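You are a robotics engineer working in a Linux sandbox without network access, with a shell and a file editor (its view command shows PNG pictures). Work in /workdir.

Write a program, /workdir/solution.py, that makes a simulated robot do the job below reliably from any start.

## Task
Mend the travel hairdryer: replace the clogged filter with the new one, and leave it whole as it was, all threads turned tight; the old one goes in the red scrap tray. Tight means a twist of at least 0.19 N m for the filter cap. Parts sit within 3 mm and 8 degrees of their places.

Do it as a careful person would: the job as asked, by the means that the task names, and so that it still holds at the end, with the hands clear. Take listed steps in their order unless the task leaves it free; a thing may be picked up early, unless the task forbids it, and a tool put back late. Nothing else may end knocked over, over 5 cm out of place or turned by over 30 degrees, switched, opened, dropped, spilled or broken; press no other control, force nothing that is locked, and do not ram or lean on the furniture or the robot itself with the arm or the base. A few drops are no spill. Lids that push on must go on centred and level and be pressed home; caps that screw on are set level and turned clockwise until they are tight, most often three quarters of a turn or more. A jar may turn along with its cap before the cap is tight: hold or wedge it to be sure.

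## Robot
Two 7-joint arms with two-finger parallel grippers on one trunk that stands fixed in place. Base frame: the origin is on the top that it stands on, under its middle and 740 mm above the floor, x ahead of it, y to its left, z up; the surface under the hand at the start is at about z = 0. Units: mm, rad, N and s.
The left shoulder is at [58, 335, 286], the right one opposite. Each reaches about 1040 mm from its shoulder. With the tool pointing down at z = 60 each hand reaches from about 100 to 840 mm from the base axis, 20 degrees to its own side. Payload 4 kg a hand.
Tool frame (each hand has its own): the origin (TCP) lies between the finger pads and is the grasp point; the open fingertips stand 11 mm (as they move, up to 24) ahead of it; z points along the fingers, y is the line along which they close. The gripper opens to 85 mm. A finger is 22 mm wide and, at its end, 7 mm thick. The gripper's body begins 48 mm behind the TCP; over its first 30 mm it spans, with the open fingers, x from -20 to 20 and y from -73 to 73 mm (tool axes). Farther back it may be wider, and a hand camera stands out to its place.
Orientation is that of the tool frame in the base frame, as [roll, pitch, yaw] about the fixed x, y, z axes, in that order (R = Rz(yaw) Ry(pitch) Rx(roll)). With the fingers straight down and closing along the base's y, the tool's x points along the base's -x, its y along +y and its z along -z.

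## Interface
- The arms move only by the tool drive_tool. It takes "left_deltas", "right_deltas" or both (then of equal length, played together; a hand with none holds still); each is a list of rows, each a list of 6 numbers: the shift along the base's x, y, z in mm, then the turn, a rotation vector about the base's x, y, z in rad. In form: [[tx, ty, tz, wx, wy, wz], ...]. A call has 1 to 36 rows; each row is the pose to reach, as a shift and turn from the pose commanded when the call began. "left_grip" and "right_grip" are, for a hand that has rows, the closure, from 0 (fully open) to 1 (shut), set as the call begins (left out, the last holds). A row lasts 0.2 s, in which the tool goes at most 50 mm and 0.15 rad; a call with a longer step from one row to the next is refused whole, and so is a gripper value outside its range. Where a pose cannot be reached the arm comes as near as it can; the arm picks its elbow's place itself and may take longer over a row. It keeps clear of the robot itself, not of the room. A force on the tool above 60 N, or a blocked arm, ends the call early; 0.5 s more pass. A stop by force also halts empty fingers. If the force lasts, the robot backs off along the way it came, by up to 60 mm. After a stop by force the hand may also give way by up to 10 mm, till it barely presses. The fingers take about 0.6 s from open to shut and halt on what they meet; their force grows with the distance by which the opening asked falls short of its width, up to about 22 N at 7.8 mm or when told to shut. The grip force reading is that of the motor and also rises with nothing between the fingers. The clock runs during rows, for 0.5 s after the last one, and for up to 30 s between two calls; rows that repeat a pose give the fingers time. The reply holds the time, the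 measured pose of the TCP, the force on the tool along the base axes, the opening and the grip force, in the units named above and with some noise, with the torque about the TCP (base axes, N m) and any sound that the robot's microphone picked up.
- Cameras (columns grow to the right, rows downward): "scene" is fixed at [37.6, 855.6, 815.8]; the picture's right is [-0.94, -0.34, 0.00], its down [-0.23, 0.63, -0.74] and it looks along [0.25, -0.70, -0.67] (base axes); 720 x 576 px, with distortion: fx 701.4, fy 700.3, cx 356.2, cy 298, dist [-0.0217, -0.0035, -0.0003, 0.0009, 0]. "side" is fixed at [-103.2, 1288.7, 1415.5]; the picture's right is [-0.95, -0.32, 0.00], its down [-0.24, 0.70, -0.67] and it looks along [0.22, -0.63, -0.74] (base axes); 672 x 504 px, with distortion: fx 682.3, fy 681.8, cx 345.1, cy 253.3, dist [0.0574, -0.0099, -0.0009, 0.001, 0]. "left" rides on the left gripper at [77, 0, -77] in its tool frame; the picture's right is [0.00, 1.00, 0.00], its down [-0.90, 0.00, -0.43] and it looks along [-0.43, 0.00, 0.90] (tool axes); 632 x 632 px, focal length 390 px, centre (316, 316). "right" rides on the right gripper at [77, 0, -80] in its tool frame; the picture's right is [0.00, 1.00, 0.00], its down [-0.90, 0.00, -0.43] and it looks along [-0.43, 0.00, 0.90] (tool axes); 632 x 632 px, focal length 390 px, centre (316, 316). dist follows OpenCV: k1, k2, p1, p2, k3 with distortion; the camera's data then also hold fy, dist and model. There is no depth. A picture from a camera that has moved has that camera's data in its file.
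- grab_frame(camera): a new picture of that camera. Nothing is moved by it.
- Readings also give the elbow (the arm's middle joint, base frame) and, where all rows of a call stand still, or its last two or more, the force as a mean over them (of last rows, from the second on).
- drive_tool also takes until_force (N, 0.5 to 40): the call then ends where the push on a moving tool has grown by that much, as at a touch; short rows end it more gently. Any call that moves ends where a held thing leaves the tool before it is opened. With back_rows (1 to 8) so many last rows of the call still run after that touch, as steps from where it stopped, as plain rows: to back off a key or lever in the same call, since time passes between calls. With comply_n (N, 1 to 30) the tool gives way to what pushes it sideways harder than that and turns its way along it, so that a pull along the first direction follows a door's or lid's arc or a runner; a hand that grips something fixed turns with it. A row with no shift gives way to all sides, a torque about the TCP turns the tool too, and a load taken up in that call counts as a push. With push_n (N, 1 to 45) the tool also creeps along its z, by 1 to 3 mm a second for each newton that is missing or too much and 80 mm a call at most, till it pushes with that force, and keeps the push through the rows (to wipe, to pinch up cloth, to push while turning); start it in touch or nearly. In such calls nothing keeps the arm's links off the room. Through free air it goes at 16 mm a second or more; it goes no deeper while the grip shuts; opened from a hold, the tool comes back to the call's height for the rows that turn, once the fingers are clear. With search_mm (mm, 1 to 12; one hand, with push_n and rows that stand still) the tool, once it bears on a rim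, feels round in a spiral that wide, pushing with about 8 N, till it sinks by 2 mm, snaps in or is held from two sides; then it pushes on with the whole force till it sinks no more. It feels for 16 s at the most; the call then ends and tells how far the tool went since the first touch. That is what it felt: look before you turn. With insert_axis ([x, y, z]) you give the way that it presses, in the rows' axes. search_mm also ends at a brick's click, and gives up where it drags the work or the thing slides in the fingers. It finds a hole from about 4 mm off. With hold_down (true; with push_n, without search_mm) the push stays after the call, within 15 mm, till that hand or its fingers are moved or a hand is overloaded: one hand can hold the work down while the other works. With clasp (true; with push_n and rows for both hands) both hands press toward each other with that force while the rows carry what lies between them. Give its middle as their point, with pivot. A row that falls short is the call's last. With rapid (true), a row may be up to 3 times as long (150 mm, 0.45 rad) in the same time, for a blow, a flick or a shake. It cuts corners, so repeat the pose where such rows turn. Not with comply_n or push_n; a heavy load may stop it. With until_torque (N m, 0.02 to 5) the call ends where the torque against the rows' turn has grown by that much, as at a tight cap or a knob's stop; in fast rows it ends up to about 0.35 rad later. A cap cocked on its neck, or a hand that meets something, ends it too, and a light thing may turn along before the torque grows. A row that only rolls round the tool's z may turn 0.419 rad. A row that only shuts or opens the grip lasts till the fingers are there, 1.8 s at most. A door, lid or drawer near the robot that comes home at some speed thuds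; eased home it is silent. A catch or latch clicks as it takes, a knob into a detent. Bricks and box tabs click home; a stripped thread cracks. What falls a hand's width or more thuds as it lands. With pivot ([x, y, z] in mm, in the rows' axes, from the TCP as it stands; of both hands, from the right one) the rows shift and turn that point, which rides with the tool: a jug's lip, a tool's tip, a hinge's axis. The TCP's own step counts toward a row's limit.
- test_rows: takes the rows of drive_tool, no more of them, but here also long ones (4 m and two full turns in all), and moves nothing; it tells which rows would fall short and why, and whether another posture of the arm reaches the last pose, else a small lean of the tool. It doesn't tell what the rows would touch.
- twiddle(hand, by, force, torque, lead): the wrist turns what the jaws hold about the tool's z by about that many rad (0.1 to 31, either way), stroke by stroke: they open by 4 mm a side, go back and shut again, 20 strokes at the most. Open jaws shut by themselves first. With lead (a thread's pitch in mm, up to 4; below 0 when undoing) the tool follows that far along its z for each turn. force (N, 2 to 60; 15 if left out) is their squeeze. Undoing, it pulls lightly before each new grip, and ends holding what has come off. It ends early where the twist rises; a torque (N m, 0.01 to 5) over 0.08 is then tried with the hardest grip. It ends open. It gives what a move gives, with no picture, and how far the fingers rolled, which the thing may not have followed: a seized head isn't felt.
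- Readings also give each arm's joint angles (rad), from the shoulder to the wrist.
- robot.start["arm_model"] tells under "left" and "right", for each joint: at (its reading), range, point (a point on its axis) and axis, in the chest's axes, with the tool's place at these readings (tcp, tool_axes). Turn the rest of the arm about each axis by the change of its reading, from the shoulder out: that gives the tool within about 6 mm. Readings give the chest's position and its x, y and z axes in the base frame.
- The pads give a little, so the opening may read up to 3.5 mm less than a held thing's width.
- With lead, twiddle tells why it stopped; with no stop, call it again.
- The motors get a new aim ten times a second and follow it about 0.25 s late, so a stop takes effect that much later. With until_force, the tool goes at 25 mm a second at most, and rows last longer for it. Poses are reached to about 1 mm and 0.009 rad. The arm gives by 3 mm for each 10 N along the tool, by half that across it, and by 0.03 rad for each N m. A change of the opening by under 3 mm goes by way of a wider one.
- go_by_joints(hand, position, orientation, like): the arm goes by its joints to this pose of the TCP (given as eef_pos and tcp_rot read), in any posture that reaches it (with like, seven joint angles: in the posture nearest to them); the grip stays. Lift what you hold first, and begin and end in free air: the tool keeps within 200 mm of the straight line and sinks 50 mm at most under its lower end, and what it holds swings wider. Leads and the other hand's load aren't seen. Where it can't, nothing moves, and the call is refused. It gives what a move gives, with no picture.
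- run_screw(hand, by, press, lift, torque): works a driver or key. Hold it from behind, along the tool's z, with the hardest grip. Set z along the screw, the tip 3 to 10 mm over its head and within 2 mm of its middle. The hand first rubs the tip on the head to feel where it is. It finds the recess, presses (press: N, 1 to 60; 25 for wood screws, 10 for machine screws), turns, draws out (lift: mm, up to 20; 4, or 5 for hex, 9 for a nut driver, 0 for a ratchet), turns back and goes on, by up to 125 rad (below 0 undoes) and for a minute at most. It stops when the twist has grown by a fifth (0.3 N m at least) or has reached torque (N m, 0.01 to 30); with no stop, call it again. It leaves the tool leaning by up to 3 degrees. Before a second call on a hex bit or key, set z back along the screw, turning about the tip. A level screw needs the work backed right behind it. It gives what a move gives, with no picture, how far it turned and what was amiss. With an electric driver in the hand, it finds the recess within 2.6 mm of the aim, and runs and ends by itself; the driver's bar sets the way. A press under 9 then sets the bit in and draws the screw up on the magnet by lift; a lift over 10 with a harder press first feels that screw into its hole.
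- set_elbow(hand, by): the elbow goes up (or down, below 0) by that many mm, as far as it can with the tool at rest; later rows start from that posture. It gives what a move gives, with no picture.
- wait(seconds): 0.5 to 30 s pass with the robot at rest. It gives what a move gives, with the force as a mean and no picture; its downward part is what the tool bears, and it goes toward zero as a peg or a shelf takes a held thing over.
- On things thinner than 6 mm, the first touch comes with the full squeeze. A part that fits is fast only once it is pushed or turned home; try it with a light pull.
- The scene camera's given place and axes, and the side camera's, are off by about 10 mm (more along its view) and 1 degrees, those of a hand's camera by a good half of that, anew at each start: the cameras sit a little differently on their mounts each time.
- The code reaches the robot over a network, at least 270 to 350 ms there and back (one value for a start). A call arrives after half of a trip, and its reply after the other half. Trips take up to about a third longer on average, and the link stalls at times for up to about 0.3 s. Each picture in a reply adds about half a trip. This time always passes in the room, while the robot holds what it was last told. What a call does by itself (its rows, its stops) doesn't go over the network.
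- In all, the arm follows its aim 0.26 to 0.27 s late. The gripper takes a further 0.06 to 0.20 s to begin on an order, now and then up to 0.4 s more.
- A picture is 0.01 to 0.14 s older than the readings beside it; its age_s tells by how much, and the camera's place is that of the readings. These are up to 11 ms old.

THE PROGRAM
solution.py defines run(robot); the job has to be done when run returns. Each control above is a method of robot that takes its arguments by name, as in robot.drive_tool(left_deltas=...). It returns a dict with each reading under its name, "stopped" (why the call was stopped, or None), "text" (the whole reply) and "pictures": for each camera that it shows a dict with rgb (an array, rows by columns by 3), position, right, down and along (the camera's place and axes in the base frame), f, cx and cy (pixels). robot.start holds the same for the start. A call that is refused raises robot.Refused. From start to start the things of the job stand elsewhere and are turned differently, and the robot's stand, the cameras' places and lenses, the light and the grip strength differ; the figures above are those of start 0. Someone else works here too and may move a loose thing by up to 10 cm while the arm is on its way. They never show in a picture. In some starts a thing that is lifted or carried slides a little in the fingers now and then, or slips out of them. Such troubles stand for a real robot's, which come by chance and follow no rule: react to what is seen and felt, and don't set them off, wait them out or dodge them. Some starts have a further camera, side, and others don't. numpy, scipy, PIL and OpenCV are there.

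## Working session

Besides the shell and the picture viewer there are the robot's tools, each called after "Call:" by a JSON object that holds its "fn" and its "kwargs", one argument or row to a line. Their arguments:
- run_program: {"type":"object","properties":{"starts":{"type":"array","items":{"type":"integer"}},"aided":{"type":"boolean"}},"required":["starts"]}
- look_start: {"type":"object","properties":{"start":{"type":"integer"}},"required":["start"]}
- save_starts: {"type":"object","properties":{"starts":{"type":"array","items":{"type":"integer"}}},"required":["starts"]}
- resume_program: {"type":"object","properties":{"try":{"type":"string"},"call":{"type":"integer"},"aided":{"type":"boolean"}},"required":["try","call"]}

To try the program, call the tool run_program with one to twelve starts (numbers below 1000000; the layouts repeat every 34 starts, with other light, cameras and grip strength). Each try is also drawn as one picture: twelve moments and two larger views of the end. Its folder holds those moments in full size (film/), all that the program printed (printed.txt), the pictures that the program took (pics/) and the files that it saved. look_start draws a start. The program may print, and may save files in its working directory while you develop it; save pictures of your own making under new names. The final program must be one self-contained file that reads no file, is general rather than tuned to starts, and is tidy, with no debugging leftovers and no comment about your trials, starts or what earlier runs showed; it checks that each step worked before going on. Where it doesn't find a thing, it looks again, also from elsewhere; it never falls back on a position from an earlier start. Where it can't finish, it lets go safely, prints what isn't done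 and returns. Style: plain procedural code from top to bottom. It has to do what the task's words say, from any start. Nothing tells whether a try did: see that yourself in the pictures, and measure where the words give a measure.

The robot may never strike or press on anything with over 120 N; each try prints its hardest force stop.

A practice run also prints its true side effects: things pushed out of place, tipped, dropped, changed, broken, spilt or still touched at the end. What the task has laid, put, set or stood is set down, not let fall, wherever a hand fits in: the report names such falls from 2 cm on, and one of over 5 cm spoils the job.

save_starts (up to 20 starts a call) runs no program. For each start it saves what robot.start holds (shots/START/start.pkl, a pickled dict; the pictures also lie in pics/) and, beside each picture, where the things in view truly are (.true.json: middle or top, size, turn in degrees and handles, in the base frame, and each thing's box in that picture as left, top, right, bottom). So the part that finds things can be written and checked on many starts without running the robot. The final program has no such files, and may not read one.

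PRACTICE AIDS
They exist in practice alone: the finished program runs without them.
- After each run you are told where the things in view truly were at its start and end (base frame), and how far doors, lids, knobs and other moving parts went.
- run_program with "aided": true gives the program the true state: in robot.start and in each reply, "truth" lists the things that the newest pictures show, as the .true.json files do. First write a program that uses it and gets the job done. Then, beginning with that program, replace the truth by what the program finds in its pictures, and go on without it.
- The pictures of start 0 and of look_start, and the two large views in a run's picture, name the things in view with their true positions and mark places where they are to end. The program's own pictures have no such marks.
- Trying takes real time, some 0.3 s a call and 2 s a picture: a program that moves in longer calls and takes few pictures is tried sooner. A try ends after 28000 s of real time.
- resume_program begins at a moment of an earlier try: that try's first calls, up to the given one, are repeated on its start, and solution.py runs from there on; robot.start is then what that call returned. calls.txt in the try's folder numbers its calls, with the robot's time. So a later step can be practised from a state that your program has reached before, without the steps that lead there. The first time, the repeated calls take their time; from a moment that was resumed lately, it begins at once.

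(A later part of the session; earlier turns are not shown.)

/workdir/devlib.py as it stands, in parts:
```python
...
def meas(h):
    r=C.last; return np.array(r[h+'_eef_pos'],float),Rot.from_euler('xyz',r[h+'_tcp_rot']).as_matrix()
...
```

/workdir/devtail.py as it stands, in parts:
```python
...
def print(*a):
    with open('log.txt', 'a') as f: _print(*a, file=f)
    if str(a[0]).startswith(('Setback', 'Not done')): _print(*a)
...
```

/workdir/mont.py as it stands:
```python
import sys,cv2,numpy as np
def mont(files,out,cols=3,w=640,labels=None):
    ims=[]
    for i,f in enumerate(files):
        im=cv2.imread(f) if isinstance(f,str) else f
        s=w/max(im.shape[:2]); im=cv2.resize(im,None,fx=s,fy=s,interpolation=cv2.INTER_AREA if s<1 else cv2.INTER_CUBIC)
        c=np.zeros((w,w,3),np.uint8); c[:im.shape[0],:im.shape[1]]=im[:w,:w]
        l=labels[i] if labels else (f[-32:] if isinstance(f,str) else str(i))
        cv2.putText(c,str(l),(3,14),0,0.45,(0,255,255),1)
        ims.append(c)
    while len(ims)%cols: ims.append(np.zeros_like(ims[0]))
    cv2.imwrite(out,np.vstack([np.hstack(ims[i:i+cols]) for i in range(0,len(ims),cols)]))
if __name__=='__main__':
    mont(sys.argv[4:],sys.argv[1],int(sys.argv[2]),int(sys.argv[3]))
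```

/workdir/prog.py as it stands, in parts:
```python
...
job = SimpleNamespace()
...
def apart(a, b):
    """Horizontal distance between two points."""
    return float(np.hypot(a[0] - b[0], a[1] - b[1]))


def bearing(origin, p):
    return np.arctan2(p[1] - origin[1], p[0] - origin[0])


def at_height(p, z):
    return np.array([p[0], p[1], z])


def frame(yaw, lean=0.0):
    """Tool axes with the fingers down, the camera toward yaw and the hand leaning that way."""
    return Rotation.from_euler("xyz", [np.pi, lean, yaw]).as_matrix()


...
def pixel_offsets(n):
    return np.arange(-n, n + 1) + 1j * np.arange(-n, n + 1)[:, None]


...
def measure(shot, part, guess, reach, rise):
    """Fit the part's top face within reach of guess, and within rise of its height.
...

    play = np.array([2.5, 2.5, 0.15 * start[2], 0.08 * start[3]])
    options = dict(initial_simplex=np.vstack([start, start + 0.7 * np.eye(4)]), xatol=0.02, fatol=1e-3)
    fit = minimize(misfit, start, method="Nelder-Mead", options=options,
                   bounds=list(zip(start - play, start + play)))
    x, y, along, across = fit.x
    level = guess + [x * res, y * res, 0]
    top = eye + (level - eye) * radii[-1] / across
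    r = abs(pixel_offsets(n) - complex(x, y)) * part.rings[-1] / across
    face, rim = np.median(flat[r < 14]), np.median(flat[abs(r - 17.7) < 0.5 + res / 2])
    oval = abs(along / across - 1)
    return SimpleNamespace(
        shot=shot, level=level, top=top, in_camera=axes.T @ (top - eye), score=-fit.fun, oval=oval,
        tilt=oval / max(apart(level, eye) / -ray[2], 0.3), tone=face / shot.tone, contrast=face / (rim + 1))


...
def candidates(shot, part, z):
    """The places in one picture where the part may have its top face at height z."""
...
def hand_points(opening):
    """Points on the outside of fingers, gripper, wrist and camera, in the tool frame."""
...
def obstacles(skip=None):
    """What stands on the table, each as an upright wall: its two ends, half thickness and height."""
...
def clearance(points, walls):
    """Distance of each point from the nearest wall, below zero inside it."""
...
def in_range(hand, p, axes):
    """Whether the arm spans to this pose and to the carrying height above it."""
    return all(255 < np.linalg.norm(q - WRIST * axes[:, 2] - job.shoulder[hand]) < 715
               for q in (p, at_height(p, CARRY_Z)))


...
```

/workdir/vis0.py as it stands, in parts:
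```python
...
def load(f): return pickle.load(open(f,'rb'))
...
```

```bash
cd /workdir && python - <<'E'
import glob,cv2,re
from mont import mont
def pic(s,call):
    d=f'runs/018_start{s}'
    L=[l for l in open(d+'/log.txt') if re.match(r'#\d+ look ',l)]
    k=[i for i,l in enumerate(L) if l.startswith(f'#{call} ')][0]
    return [p for p in sorted(glob.glob(d+'/pics/*.png')) if not p.split('/')[-1].startswith('000')][k]
def crop(s,c,x,y,h=70):
    im=cv2.imread(pic(s,c)); return im[max(0,y-h):y+h,max(0,x-h):x+h]
k=632/480
ims=[crop(6,39,int(205*k),int(200*k),50),crop(19,39,int(270*k),int(165*k),50),crop(25,37,int(388*k),int(120*k),50),crop(14,35,int(216*k),int(192*k),50),
crop(33,59,int(213*k),int(170*k),40),crop(16,55,int(234*k),int(128*k),40),crop(10,81,int(378*k),int(184*k),40),cv2.imread(pic(10,93))]
ims=[cv2.convertScaleAbs(i,alpha=1.5) for i in ims]
mont(ims,'my/drop_zoom.png',4,360)
E
```

```text
(no output)
```

View /workdir/my/drop_zoom.png

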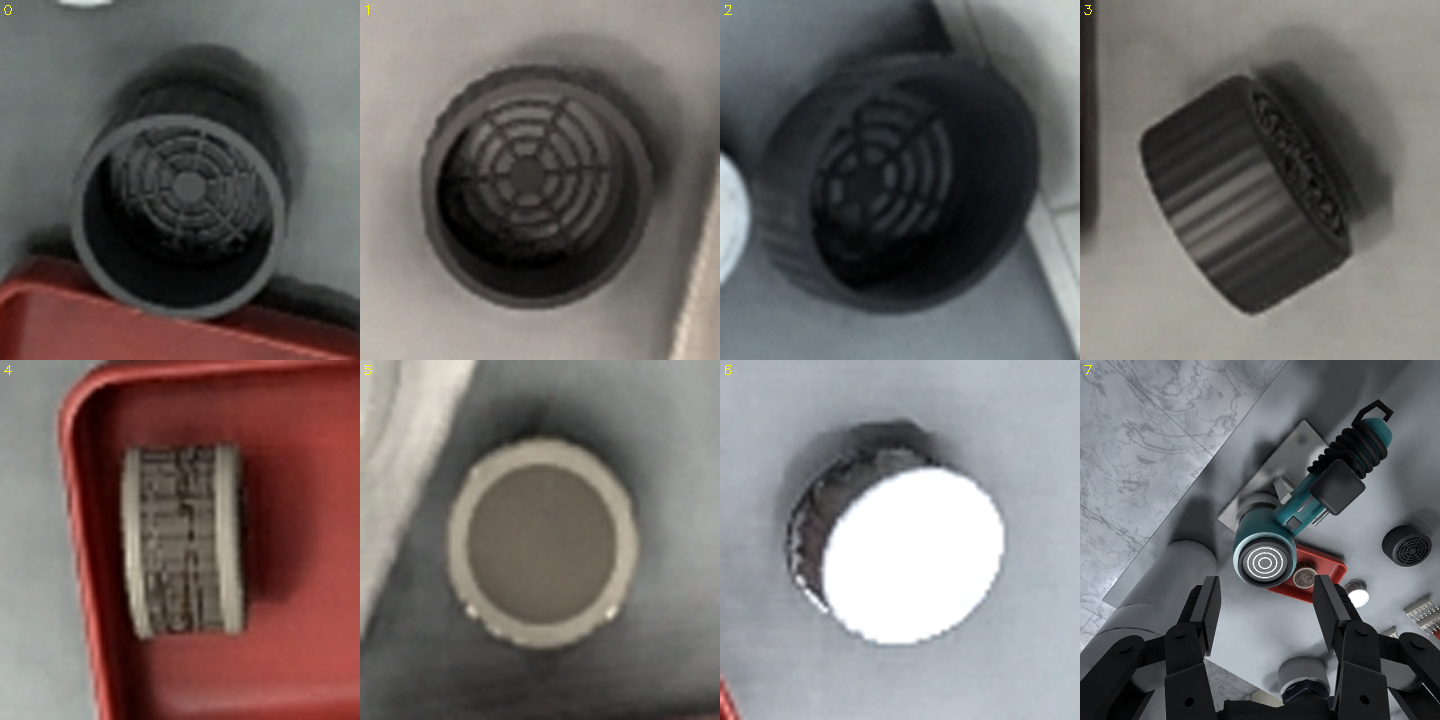

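```bash
cd /workdir && cat > runlib.py <<'E'
import glob,re,json,numpy as np,cv2
from types import SimpleNamespace
def vec(s): return np.array([float(x) for x in s.replace(',',' ').split()])
def load_shot(png):
    j=json.load(open(png[:-4]+'.json')); rgb=cv2.imread(png)[...,::-1].copy()
    hand=png[:-4].split('_')[-1]
    return SimpleNamespace(hand=hand,rgb=rgb,eye=np.array(j['position'],float),f=j['f'],axes=np.column_stack([j['right'],j['down'],j['along']]),
        lens=np.array([[j['f'],0,j['cx']],[0,j['f'],j['cy']],[0,0,1]]),tone=np.median(rgb[:370:4,::4]),png=png)
def looks(d):
    """each look of a try: call, who, png, mounts, measure lines"""
    pics=[p for p in sorted(glob.glob(d+'/pics/*.png')) if not p.split('/')[-1].startswith('000')]
    mount={'left':np.zeros(6),'right':np.zeros(6)}; out=[]; dropped=False
    for l in open(d+'/log.txt'):
        if l.startswith('DROP'): dropped=True
        m=re.match(r'#(\d+) look (\w+) (.*)',l)
        if m:
            if len(out)>=len(pics): break
            out.append(SimpleNamespace(call=int(m.group(1)),who=m.group(3),png=pics[len(out)],mount=mount,meas=[],dropped=dropped))
        if l.startswith('    calib'):
            a=[vec(x) for x in re.findall(r'array\(\[([^\]]*)\]',l)]
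            mount={h:np.r_[v[:3],np.radians(v[3:])] for h,v in zip(('left','right'),a)}
        m=re.match(r'    ([a-z ]+): level\[([^\]]*)\] top\[([^\]]*)\] score ([\d.-]+)',l)
        if m: out[-1].meas.append((m.group(1),vec(m.group(2)),vec(m.group(3)),float(m.group(4))))
    return out
E
python - <<'E'
s=open('/workdir/prog.py').read()
s=s.replace('''    r = abs(pixel_offsets(n) - complex(x, y)) * part.rings[-1] / across
''','''    offsets = (pixel_offsets(n) - complex(x, y)) * part.rings[-1] / across
    r = abs(offsets)
    grille = (field * np.exp(-2j * np.angle(offsets))).real[(r > 4) & (r < 12)].mean()
''').replace("score=-fit.fun, oval=oval,","score=-fit.fun, oval=oval, grille=grille,")
open('/workdir/prog.py','w').write(s)
E
cat > e9.py <<'E'
import glob,sys,numpy as np,pickle
from multiprocessing import Pool
import prog as P, runlib as R
parts={p.name:p for p in (P.CAP,P.NEW,P.OLD,P.WELL)}
def one(d):
    out=[]
    for lk in R.looks(d):
        if not lk.meas or 'look_around' in lk.who: continue
        P.job.mount=lk.mount; sh=R.load_shot(lk.png)
        for name,level,top,sc in lk.meas:
            if sc<0.4: continue
            s=P.measure(sh,parts[name],top,3,2)
            out.append((d[5:],lk.call,lk.dropped,name,lk.who.split('<')[1],top[2],s.score,s.grille,np.linalg.norm(s.in_camera)))
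    return out
if __name__=='__main__':
    ds=[d for d in sorted(glob.glob('runs/01[3478]_*'))]
    res=sum(Pool(8).map(one,ds),[]); pickle.dump(res,open('my/e9.pkl','wb'))
    for name in parts:
        g=np.array([r[7] for r in res if r[3]==name and not r[2]])
        print(name,len(g),np.round(np.percentile(g,[0,1,5,50,95,99,100]),2))
    for r in res:
        if r[2] and r[1]<100 and r[4]=='confirm': print(r[0],r[1],r[3],*np.round(r[5:],2),end=' | ')
E
nproc; python e9.py
```

```text
2
cap 474 [0.18 0.24 0.26 0.31 0.37 0.41 0.43]
new filter 253 [-0.22 -0.18 -0.12  0.    0.14  0.17  0.26]
clogged filter 117 [0.15 0.16 0.18 0.24 0.28 0.28 0.28]
empty well 35 [1.15 1.16 1.18 1.21 1.22 1.22 1.22]
018_start10 87 new filter 168.1 1.18 0.79 155.26 | 018_start10 91 new filter 174.1 1.45 0.9 154.99 | 018_start10 93 new filter 174.3 1.44 0.91 157.84 | 018_start12 40 cap 173.6 0.92 0.28 134.57 | 018_start12 42 cap 173.6 0.89 0.27 127.62 | 018_start12 53 cap 170.1 1.62 0.31 140.98 | 018_start12 55 cap 170.1 1.64 0.29 128.67 | 018_start12 63 cap 170.0 1.6 0.33 141.73 | 018_start12 65 cap 169.9 1.63 0.3 128.82 | 018_start12 73 cap 170.3 1.6 0.31 140.7 | 018_start12 75 cap 169.9 1.64 0.29 127.91 | 018_start12 87 cap 170.1 1.61 0.32 140.83 | 018_start12 89 cap 170.1 1.63 0.29 128.66 | 018_start14 50 cap 175.0 0.85 0.26 147.47 | 018_start14 52 cap 174.0 0.84 0.24 141.06 | 018_start14 62 cap 175.4 0.79 0.26 149.65 | 018_start14 64 cap 174.3 0.81 0.27 142.37 | 018_start14 76 cap 175.3 0.81 0.28 150.28 | 018_start14 78 cap 174.1 0.81 0.27 142.69 | 018_start14 86 cap 175.0 0.83 0.28 151.43 | 018_start14 88 cap 173.6 0.83 0.29 142.33 | 018_start14 97 cap 175.1 0.84 0.26 151.2 | 018_start14 99 cap 174.1 0.84 0.26 143.1 | 018_start19 45 cap 154.5 0.74 0.26 155.08 | 018_start19 47 cap 145.0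 0.8 0.19 142.5 | 018_start19 59 cap 140.5 0.78 0.19 168.32 | 018_start19 61 cap 147.4 0.76 0.2 125.39 | 018_start2 57 cap 31.7 0.95 0.4 280.84 | 018_start2 59 cap 30.8 1.4 0.3 139.42 | 018_start2 94 clogged filter 160.4 1.92 0.26 159.7 | 018_start2 96 clogged filter 160.6 1.92 0.27 149.78 | 018_start24 42 cap 175.3 0.8 0.26 148.92 | 018_start24 46 cap 175.1 0.81 0.26 148.52 | 018_start24 48 cap 173.9 0.78 0.26 141.0 | 018_start24 56 cap 176.8 0.79 0.27 145.04 | 018_start24 58 cap 176.5 0.75 0.27 139.37 | 018_start24 68 cap 167.4 0.76 0.18 155.34 | 018_start24 70 cap 166.0 0.71 0.22 140.86 | 018_start24 82 cap 175.4 0.8 0.27 149.1 | 018_start24 84 cap 174.4 0.78 0.28 141.58 | 018_start24 96 cap 174.9 0.8 0.29 150.13 | 018_start24 98 cap 173.9 0.76 0.29 142.14 | 018_start25 43 cap 156.4 0.75 0.22 162.8 | 018_start25 45 cap 143.7 0.73 0.14 153.17 | 018_start25 50 cap 139.6 0.82 0.15 173.98 | 018_start25 52 cap 145.2 0.74 0.11 134.23 | 018_start30 45 cap 155.0 0.72 0.28 171.69 | 018_start30 47 cap 154.1 0.71 0.26 145.14 | 018_start30 55 cap 137.6 0.81 0.18 189.61 | 018_start30 57 cap 145.3 0.79 0.19 137.63 | 018_start33 74 clogged filter 176.1 0.41 -0.09 133.59 | 018_start33 89 clogged filter 34.1 0.41 0.02 276.04 | 018_start6 45 cap 174.2 0.53 0.29 135.33 | 018_start6 55 cap 156.2 0.72 0.26 165.0 | 018_start6 57 cap 156.2 0.71 0.27 136.85 | 018_start6 67 cap 140.2 0.82 0.18 180.16 | 018_start6 69 cap 146.7 0.8 0.2 130.38 | 018_start6 94 cap 23.1 0.71 0.12 282.04 | 018_start6 96 cap 24.1 0.63 0.07 141.4 | 
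```

```bash
cd /workdir && grep "twidd" runs/018_start12/log.txt | sed 's/ q\[[^]]*\]//' | cut -c1-260; grep twidd runs/014_start22/log.txt runs/013_start8/log.txt | sed 's/ q\[[^]]*\]//' | cut -c1-330; cat > e10.py <<'E'
import sys,numpy as np
import prog as P, runlib as R
d='runs/018_start16'
L=[l for l in R.looks(d) if l.dropped][:3]
P.job.mount=L[0].mount; P.job.place={}
shots=[R.load_shot(l.png) for l in L]
for z in (160,22):
    for sh in shots: print(z,[(np.round(s.level),round(s.score,2),round(s.tone,2),round(s.contrast,2)) for s in P.candidates(sh,P.OLD,z)])
E
python e10.py; grep -n "release\|set_down" runs/018_start16/log.txt | cut -c1-120
```

```text
#25 117s twidd twiddle<pick_up<take_cap_off r p[203.7, 301.7, 172.7] r[0.0, 1.8] w56.7 it has come off its thread and is still held ['fingers rolled: -10.489', 'strokes: 5']
#49 183s twidd twiddle<pick_up<take_cap_off r p[200.0, 300.3, 171.7] r[-0.0, -0.6] w71.8 it turns too hard, or the strokes slip, at about 1.19 N m ['fingers rolled: -1.449', 'strokes: 4']
#59 210s twidd twiddle<pick_up<take_cap_off r p[202.6, 301.7, 166.8] r[-0.0, 0.99] w70.6 it turns too hard, or the strokes slip, at about 1.17 N m ['fingers rolled: -0.244', 'strokes: 2']
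#69 234s twidd twiddle<pick_up<take_cap_off r p[201.2, 301.3, 166.4] r[-0.0, 0.98] w71.0 it turns too hard, or the strokes slip, at about 1.26 N m ['fingers rolled: -0.244', 'strokes: 2']
#83 263s twidd twiddle<pick_up<take_cap_off r p[201.6, 302.1, 166.6] r[0.0, 0.99] w70.7 it turns too hard, or the strokes slip, at about 1.12 N m ['fingers rolled: -0.244', 'strokes: 2']
#97 291s twidd twiddle<pick_up<take_cap_off r p[201.2, 300.2, 167.6] r[-0.0, 0.99] w70.7 it turns too hard, or the strokes slip, at about 1.19 N m ['fingers rolled: -0.262', 'strokes: 2']
#111 331s twidd twiddle<pick_up<take_cap_off r p[200.8, 300.9, 166.3] r[0.01, 0.62] w70.8 it turns too hard, or the strokes slip, at about 1.20 N m ['fingers rolled: -0.925', 'strokes: 3']
#125 360s twidd twiddle<pick_up<take_cap_off r p[202.5, 299.8, 165.9] r[-0.0, 0.98] w70.7 it turns too hard, or the strokes slip, at about 1.21 N m ['fingers rolled: -0.244', 'strokes: 2']
runs/014_start22/log.txt:#29 122s twidd twiddle<pick_up<take_cap_off r p[204.4, 302.5, 172.0] r[0.0, 1.98] w56.8 it has come off its thread and is still held ['fingers rolled: -10.647', 'strokes: 5']
runs/014_start22/log.txt:#115 310s twidd twiddle<screw_cap_on<insist r p[202.9, 304.3, 167.2] r[-0.01, -1.53] w70.8  ['fingers rolled: 14.835', 'strokes: 6']
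runs/014_start22/log.txt:#116 332s twidd twiddle<screw_cap_on<insist r p[203.7, 306.0, 168.0] r[0.01, 1.48] w70.7 the twist at the wrist rose to the torque asked for ['fingers rolled: 0.035', 'strokes: 2']
runs/013_start8/log.txt:#29 128s twidd twiddle<pick_up<take_cap_off r p[203.9, 302.0, 171.5] r[-0.0, 1.98] w56.6 it has come off its thread and is still held ['fingers rolled: -10.647', 'strokes: 5']
runs/013_start8/log.txt:#122 349s twidd twiddle<screw_cap_on<insist r p[202.2, 303.8, 173.8] r[0.0, -1.53] w70.2  ['fingers rolled: 14.835', 'strokes: 6']
runs/013_start8/log.txt:#123 414s twidd twiddle<screw_cap_on<insist r p[201.4, 305.7, 172.7] r[-0.0, 1.53] w69.4 the twist at the wrist rose to the torque asked for ['fingers rolled: 9.442', 'strokes: 6']
160 []
160 []
160 [(array([190., 168., 160.]), np.float64(1.17), np.float64(0.4), np.float32(0.33))]
22 [(array([195., 232.,  22.]), np.float64(1.63), np.float64(0.61), np.float32(0.61))]
22 [(array([196., 232.,  22.]), np.float64(1.54), np.float64(0.59), np.float32(0.61)), (array([196., 327.,  22.]), np.float64(1.81), np.float64(0.5), np.float32(0.35))]
22 [(array([195., 233.,  22.]), np.float64(1.56), np.float64(0.48), np.float32(0.58)), (array([250., 317.,  22.]), np.float64(1.64), np.float64(0.48), np.float32(0.54))]
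40:#31 128s drive set_down<set_aside<take_cap_off r p[240.9, 92.7, 62.3] r[-0.0, 1.17] w56.7 q[1.1, 0.7, -0.1, 1.8, 0.1,
41:#32 133s drive touch<set_down<set_aside r p[242.3, 93.2, 27.6] r[0.0, 1.17] w56.7 q[1.1, 0.7, -0.1, 1.8, 0.1, 0.6, -0
42:#33 135s drive set_opening<release<set_down r p[242.3, 93.3, 27.5] r[0.0, 1.17] w70.8 q[1.1, 0.7, -0.1, 1.8, 0.1, 0.6
43:#34 136s drive release<set_down<set_aside r p[241.8, 93.7, 69.1] r[0.0, 1.16] w70.8 q[1.1, 0.7, -0.1, 1.8, 0.1, 0.7, 
44:#35 138s drive rise<release<set_down r p[240.7, 94.4, 221.2] r[0.0, 1.17] w70.8 q[1.0, 0.4, -0.2, 1.6, 0.1, 1.1, -0.1
```

```bash
cd /workdir && cat > e11.py <<'E'
import numpy as np, prog as P
from types import SimpleNamespace as S
j=P.job
j.shoulder={'left':np.array([60,330,286.]),'right':np.array([60,-330,286.])}
j.axis=np.array([202.2,303.1,166.4]); j.handle=0.07; j.blocked=[]; j.worker='right'
j.tray=S(middle=np.array([125.3,185.6,4.]),yaw=2.19)
j.place={'cap':np.array([242,93,31.5]),'new filter':np.array([283.6,188.9,22])}
top=np.array([195,232,22.]); part=P.OLD
pf=lambda axes: top-part.pinch*P.UP-axes@P.PINCH
pts=P.hand_points(56); walls=P.obstacles()
for hand in P.HANDS:
    out=P.bearing(j.shoulder[hand],top)
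    for lean in P.LEANS:
        r=[]
        for roll in np.radians(np.arange(-135,136,15)):
            ax=P.frame(out+roll,lean); p=pf(ax)
            r.append(int(P.clearance(p+pts@ax.T,walls).min()) if P.in_range(hand,p,ax) else None)
        print(hand,int(np.degrees(lean)),' '.join('  .' if x is None else '%3d'%x for x in r))
E
python e11.py
```

```text
left 0   .   .   .   .   .   .   .   .   .   .   .   .   .   .   .   .   .   .   .
left 8   .   .   .   .   .   .   .   .   .   .   .   .   .   .   .   .   .   .   .
left -8   .   .   .   .   .   .   .   .   .   .   .   .   .   .   .   .   .   .   .
left 16   .   .   .   .   .   .   .   .   0  -8 -17   .   .   .   .   .   .   .   .
left -16   .   .   .   .   .   .   .   .   .   .   .   .   .   .   .   .   .   .   .
left 24   .   .   .   .   .   1  -1   0   0  -2 -13 -25 -31 -22   .   .   .   .   .
left -24 -31 -22   .   .   .   .   .   .   .   .   .   .   .   .   .   .   . -12 -27
left 32   .   .   .   .   3   0  -4  -4   0  -1 -10 -19 -30 -24 -23   .   .   .   .
left -32 -30 -24 -23   .   .   .   .   .   .   .   .   .   .   .   .   . -10  -1 -10
right 0  -3 -15 -24 -22 -22 -24 -19 -22 -19 -23 -18 -19  -9 -15 -24 -22 -22 -24  -9
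right 8   0  -8 -18 -31 -22 -28 -23 -19 -25 -22 -23 -25 -19 -22 -28 -19 -30 -16  -2
right -8 -14 -22 -28 -18 -30 -16 -14 -16 -25 -22 -21 -25  -8  -8 -18 -31 -22 -28 -16
right 16   1  -2 -13 -25 -30 -22 -21 -24 -26 -23 -23 -26 -37 -29 -29 -37 -25  -8  -1
right -16 -25 -20 -23 -29 -25  -8  -7 -21 -19 -22 -19 -19  -9  -2 -13 -25 -30 -22 -20
right 24   1   0  -8 -18 -31 -24 -24   .   .   .   .   . -42 -39 -39 -42 -16  -2   0
right -24 -24 -36 -36 -30 -16  -2   0 -11 -24 -20 -19 -25  -8   0  -8 -18 -31 -24 -24
right 32  -4   0  -4 -15 -25 -26   .   .   .   .   .   .   . -58 -58 -41  -8  -3   0
right -32   . -58 -58 -38  -8  -3   0  -7 -12  -6  -6 -12  -7   0  -4 -15 -25 -26   .
```

```bash
cd /workdir && cat > e12.py <<'E'
import glob,sys,numpy as np,pickle,copy
from multiprocessing import Pool
import prog as P, runlib as R
def one(d):
    out=[]
    L=R.looks(d)
    axis=[vec for lk in L for (n,l,vec,sc) in lk.meas if n=='cap' and 'confirm<pick_up' in lk.who][0]
    for lk in L:
        if not lk.meas or lk.dropped: continue
        name,level,top,sc=lk.meas[-1]; who=lk.who.split('<')[1]
        if P.apart(top,axis)>4 or top[2]>172 or top[2]<130 or who not in('confirm','check_seated','bring_over_neck'): continue
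        if who=='bring_over_neck' and len(lk.meas)<2: continue
        P.job.mount=lk.mount; sh=R.load_shot(lk.png)
        cap=P.measure(sh,P.CAP,P.at_height(axis,172),20,10)
        fil=P.measure(sh,P.NEW,P.at_height(axis,166),20,10)
        fil2=P.measure(sh,P.NEW,P.at_height(axis,160),5,1)
        well=P.measure(sh,P.WELL,P.at_height(axis,137.2),5,1)
        out.append((d[5:],lk.call,name,cap.score,fil.score,fil2.score,well.score,fil.grille,cap.grille))
    return out
if __name__=='__main__':
    ds=[d for d in sorted(glob.glob('runs/01[347]_*'))]
    res=sum(Pool(2).map(one,ds),[]); pickle.dump(res,open('my/e12.pkl','wb'))
    np.set_printoptions(precision=2,suppress=True)
    for name in ('cap','clogged filter','new filter','empty well'):
        g=np.array([r[3:] for r in res if r[2]==name]); g=np.c_[g,g[:,0]/g[:,2],g[:,1]/g[:,3]]
        print(name,len(g),'cols: cap fil fil@seat well grille(fil) grille(cap) cap/fil fil/well');print(np.percentile(g,[0,5,50,95,100],axis=0))
E
time python e12.py
```

```text
cap 107 cols: cap fil fil@seat well grille(fil) grille(cap) cap/fil fil/well
[[0.97 0.99 0.88 0.17 0.21 0.26 0.94 2.02]
 [1.02 1.04 0.92 0.23 0.3  0.27 1.04 2.23]
 [1.4  1.16 1.   0.33 0.36 0.31 1.37 3.59]
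 [1.57 1.38 1.11 0.53 0.41 0.38 1.58 5.37]
 [1.66 1.42 1.17 0.55 0.43 0.41 1.64 8.38]]
clogged filter 72 cols: cap fil fil@seat well grille(fil) grille(cap) cap/fil fil/well
[[0.66 1.73 1.72 0.28 0.2  0.21 0.35 3.36]
 [0.7  1.84 1.85 0.37 0.22 0.23 0.36 3.57]
 [0.75 1.96 1.99 0.49 0.25 0.26 0.38 4.13]
 [0.83 2.22 2.23 0.54 0.28 0.29 0.4  5.16]
 [0.85 2.27 2.27 0.57 0.28 0.29 0.41 7.33]]
new filter 71 cols: cap fil fil@seat well grille(fil) grille(cap) cap/fil fil/well
[[ 0.54  1.11  1.11  0.28 -0.19 -0.05  0.31  2.15]
 [ 0.56  1.14  1.14  0.3  -0.13 -0.02  0.33  2.44]
 [ 0.65  1.48  1.48  0.38 -0.    0.2   0.45  3.9 ]
 [ 0.75  1.84  1.85  0.49  0.15  0.31  0.59  5.78]
 [ 0.84  1.9   1.91  0.53  0.27  0.37  0.65  6.63]]
empty well 35 cols: cap fil fil@seat well grille(fil) grille(cap) cap/fil fil/well
[[1.29 1.03 0.97 1.42 0.42 0.87 1.05 0.57]
 [1.31 1.06 0.98 1.5  0.69 0.88 1.07 0.58]
 [1.39 1.1  1.09 1.79 0.88 0.89 1.28 0.65]
 [1.42 1.33 1.29 1.99 0.91 0.9  1.38 0.75]
 [1.45 1.37 1.32 2.03 0.93 0.91 1.44 0.76]]
real	1m18.095s
user	2m15.837s
sys	0m2.823s
```

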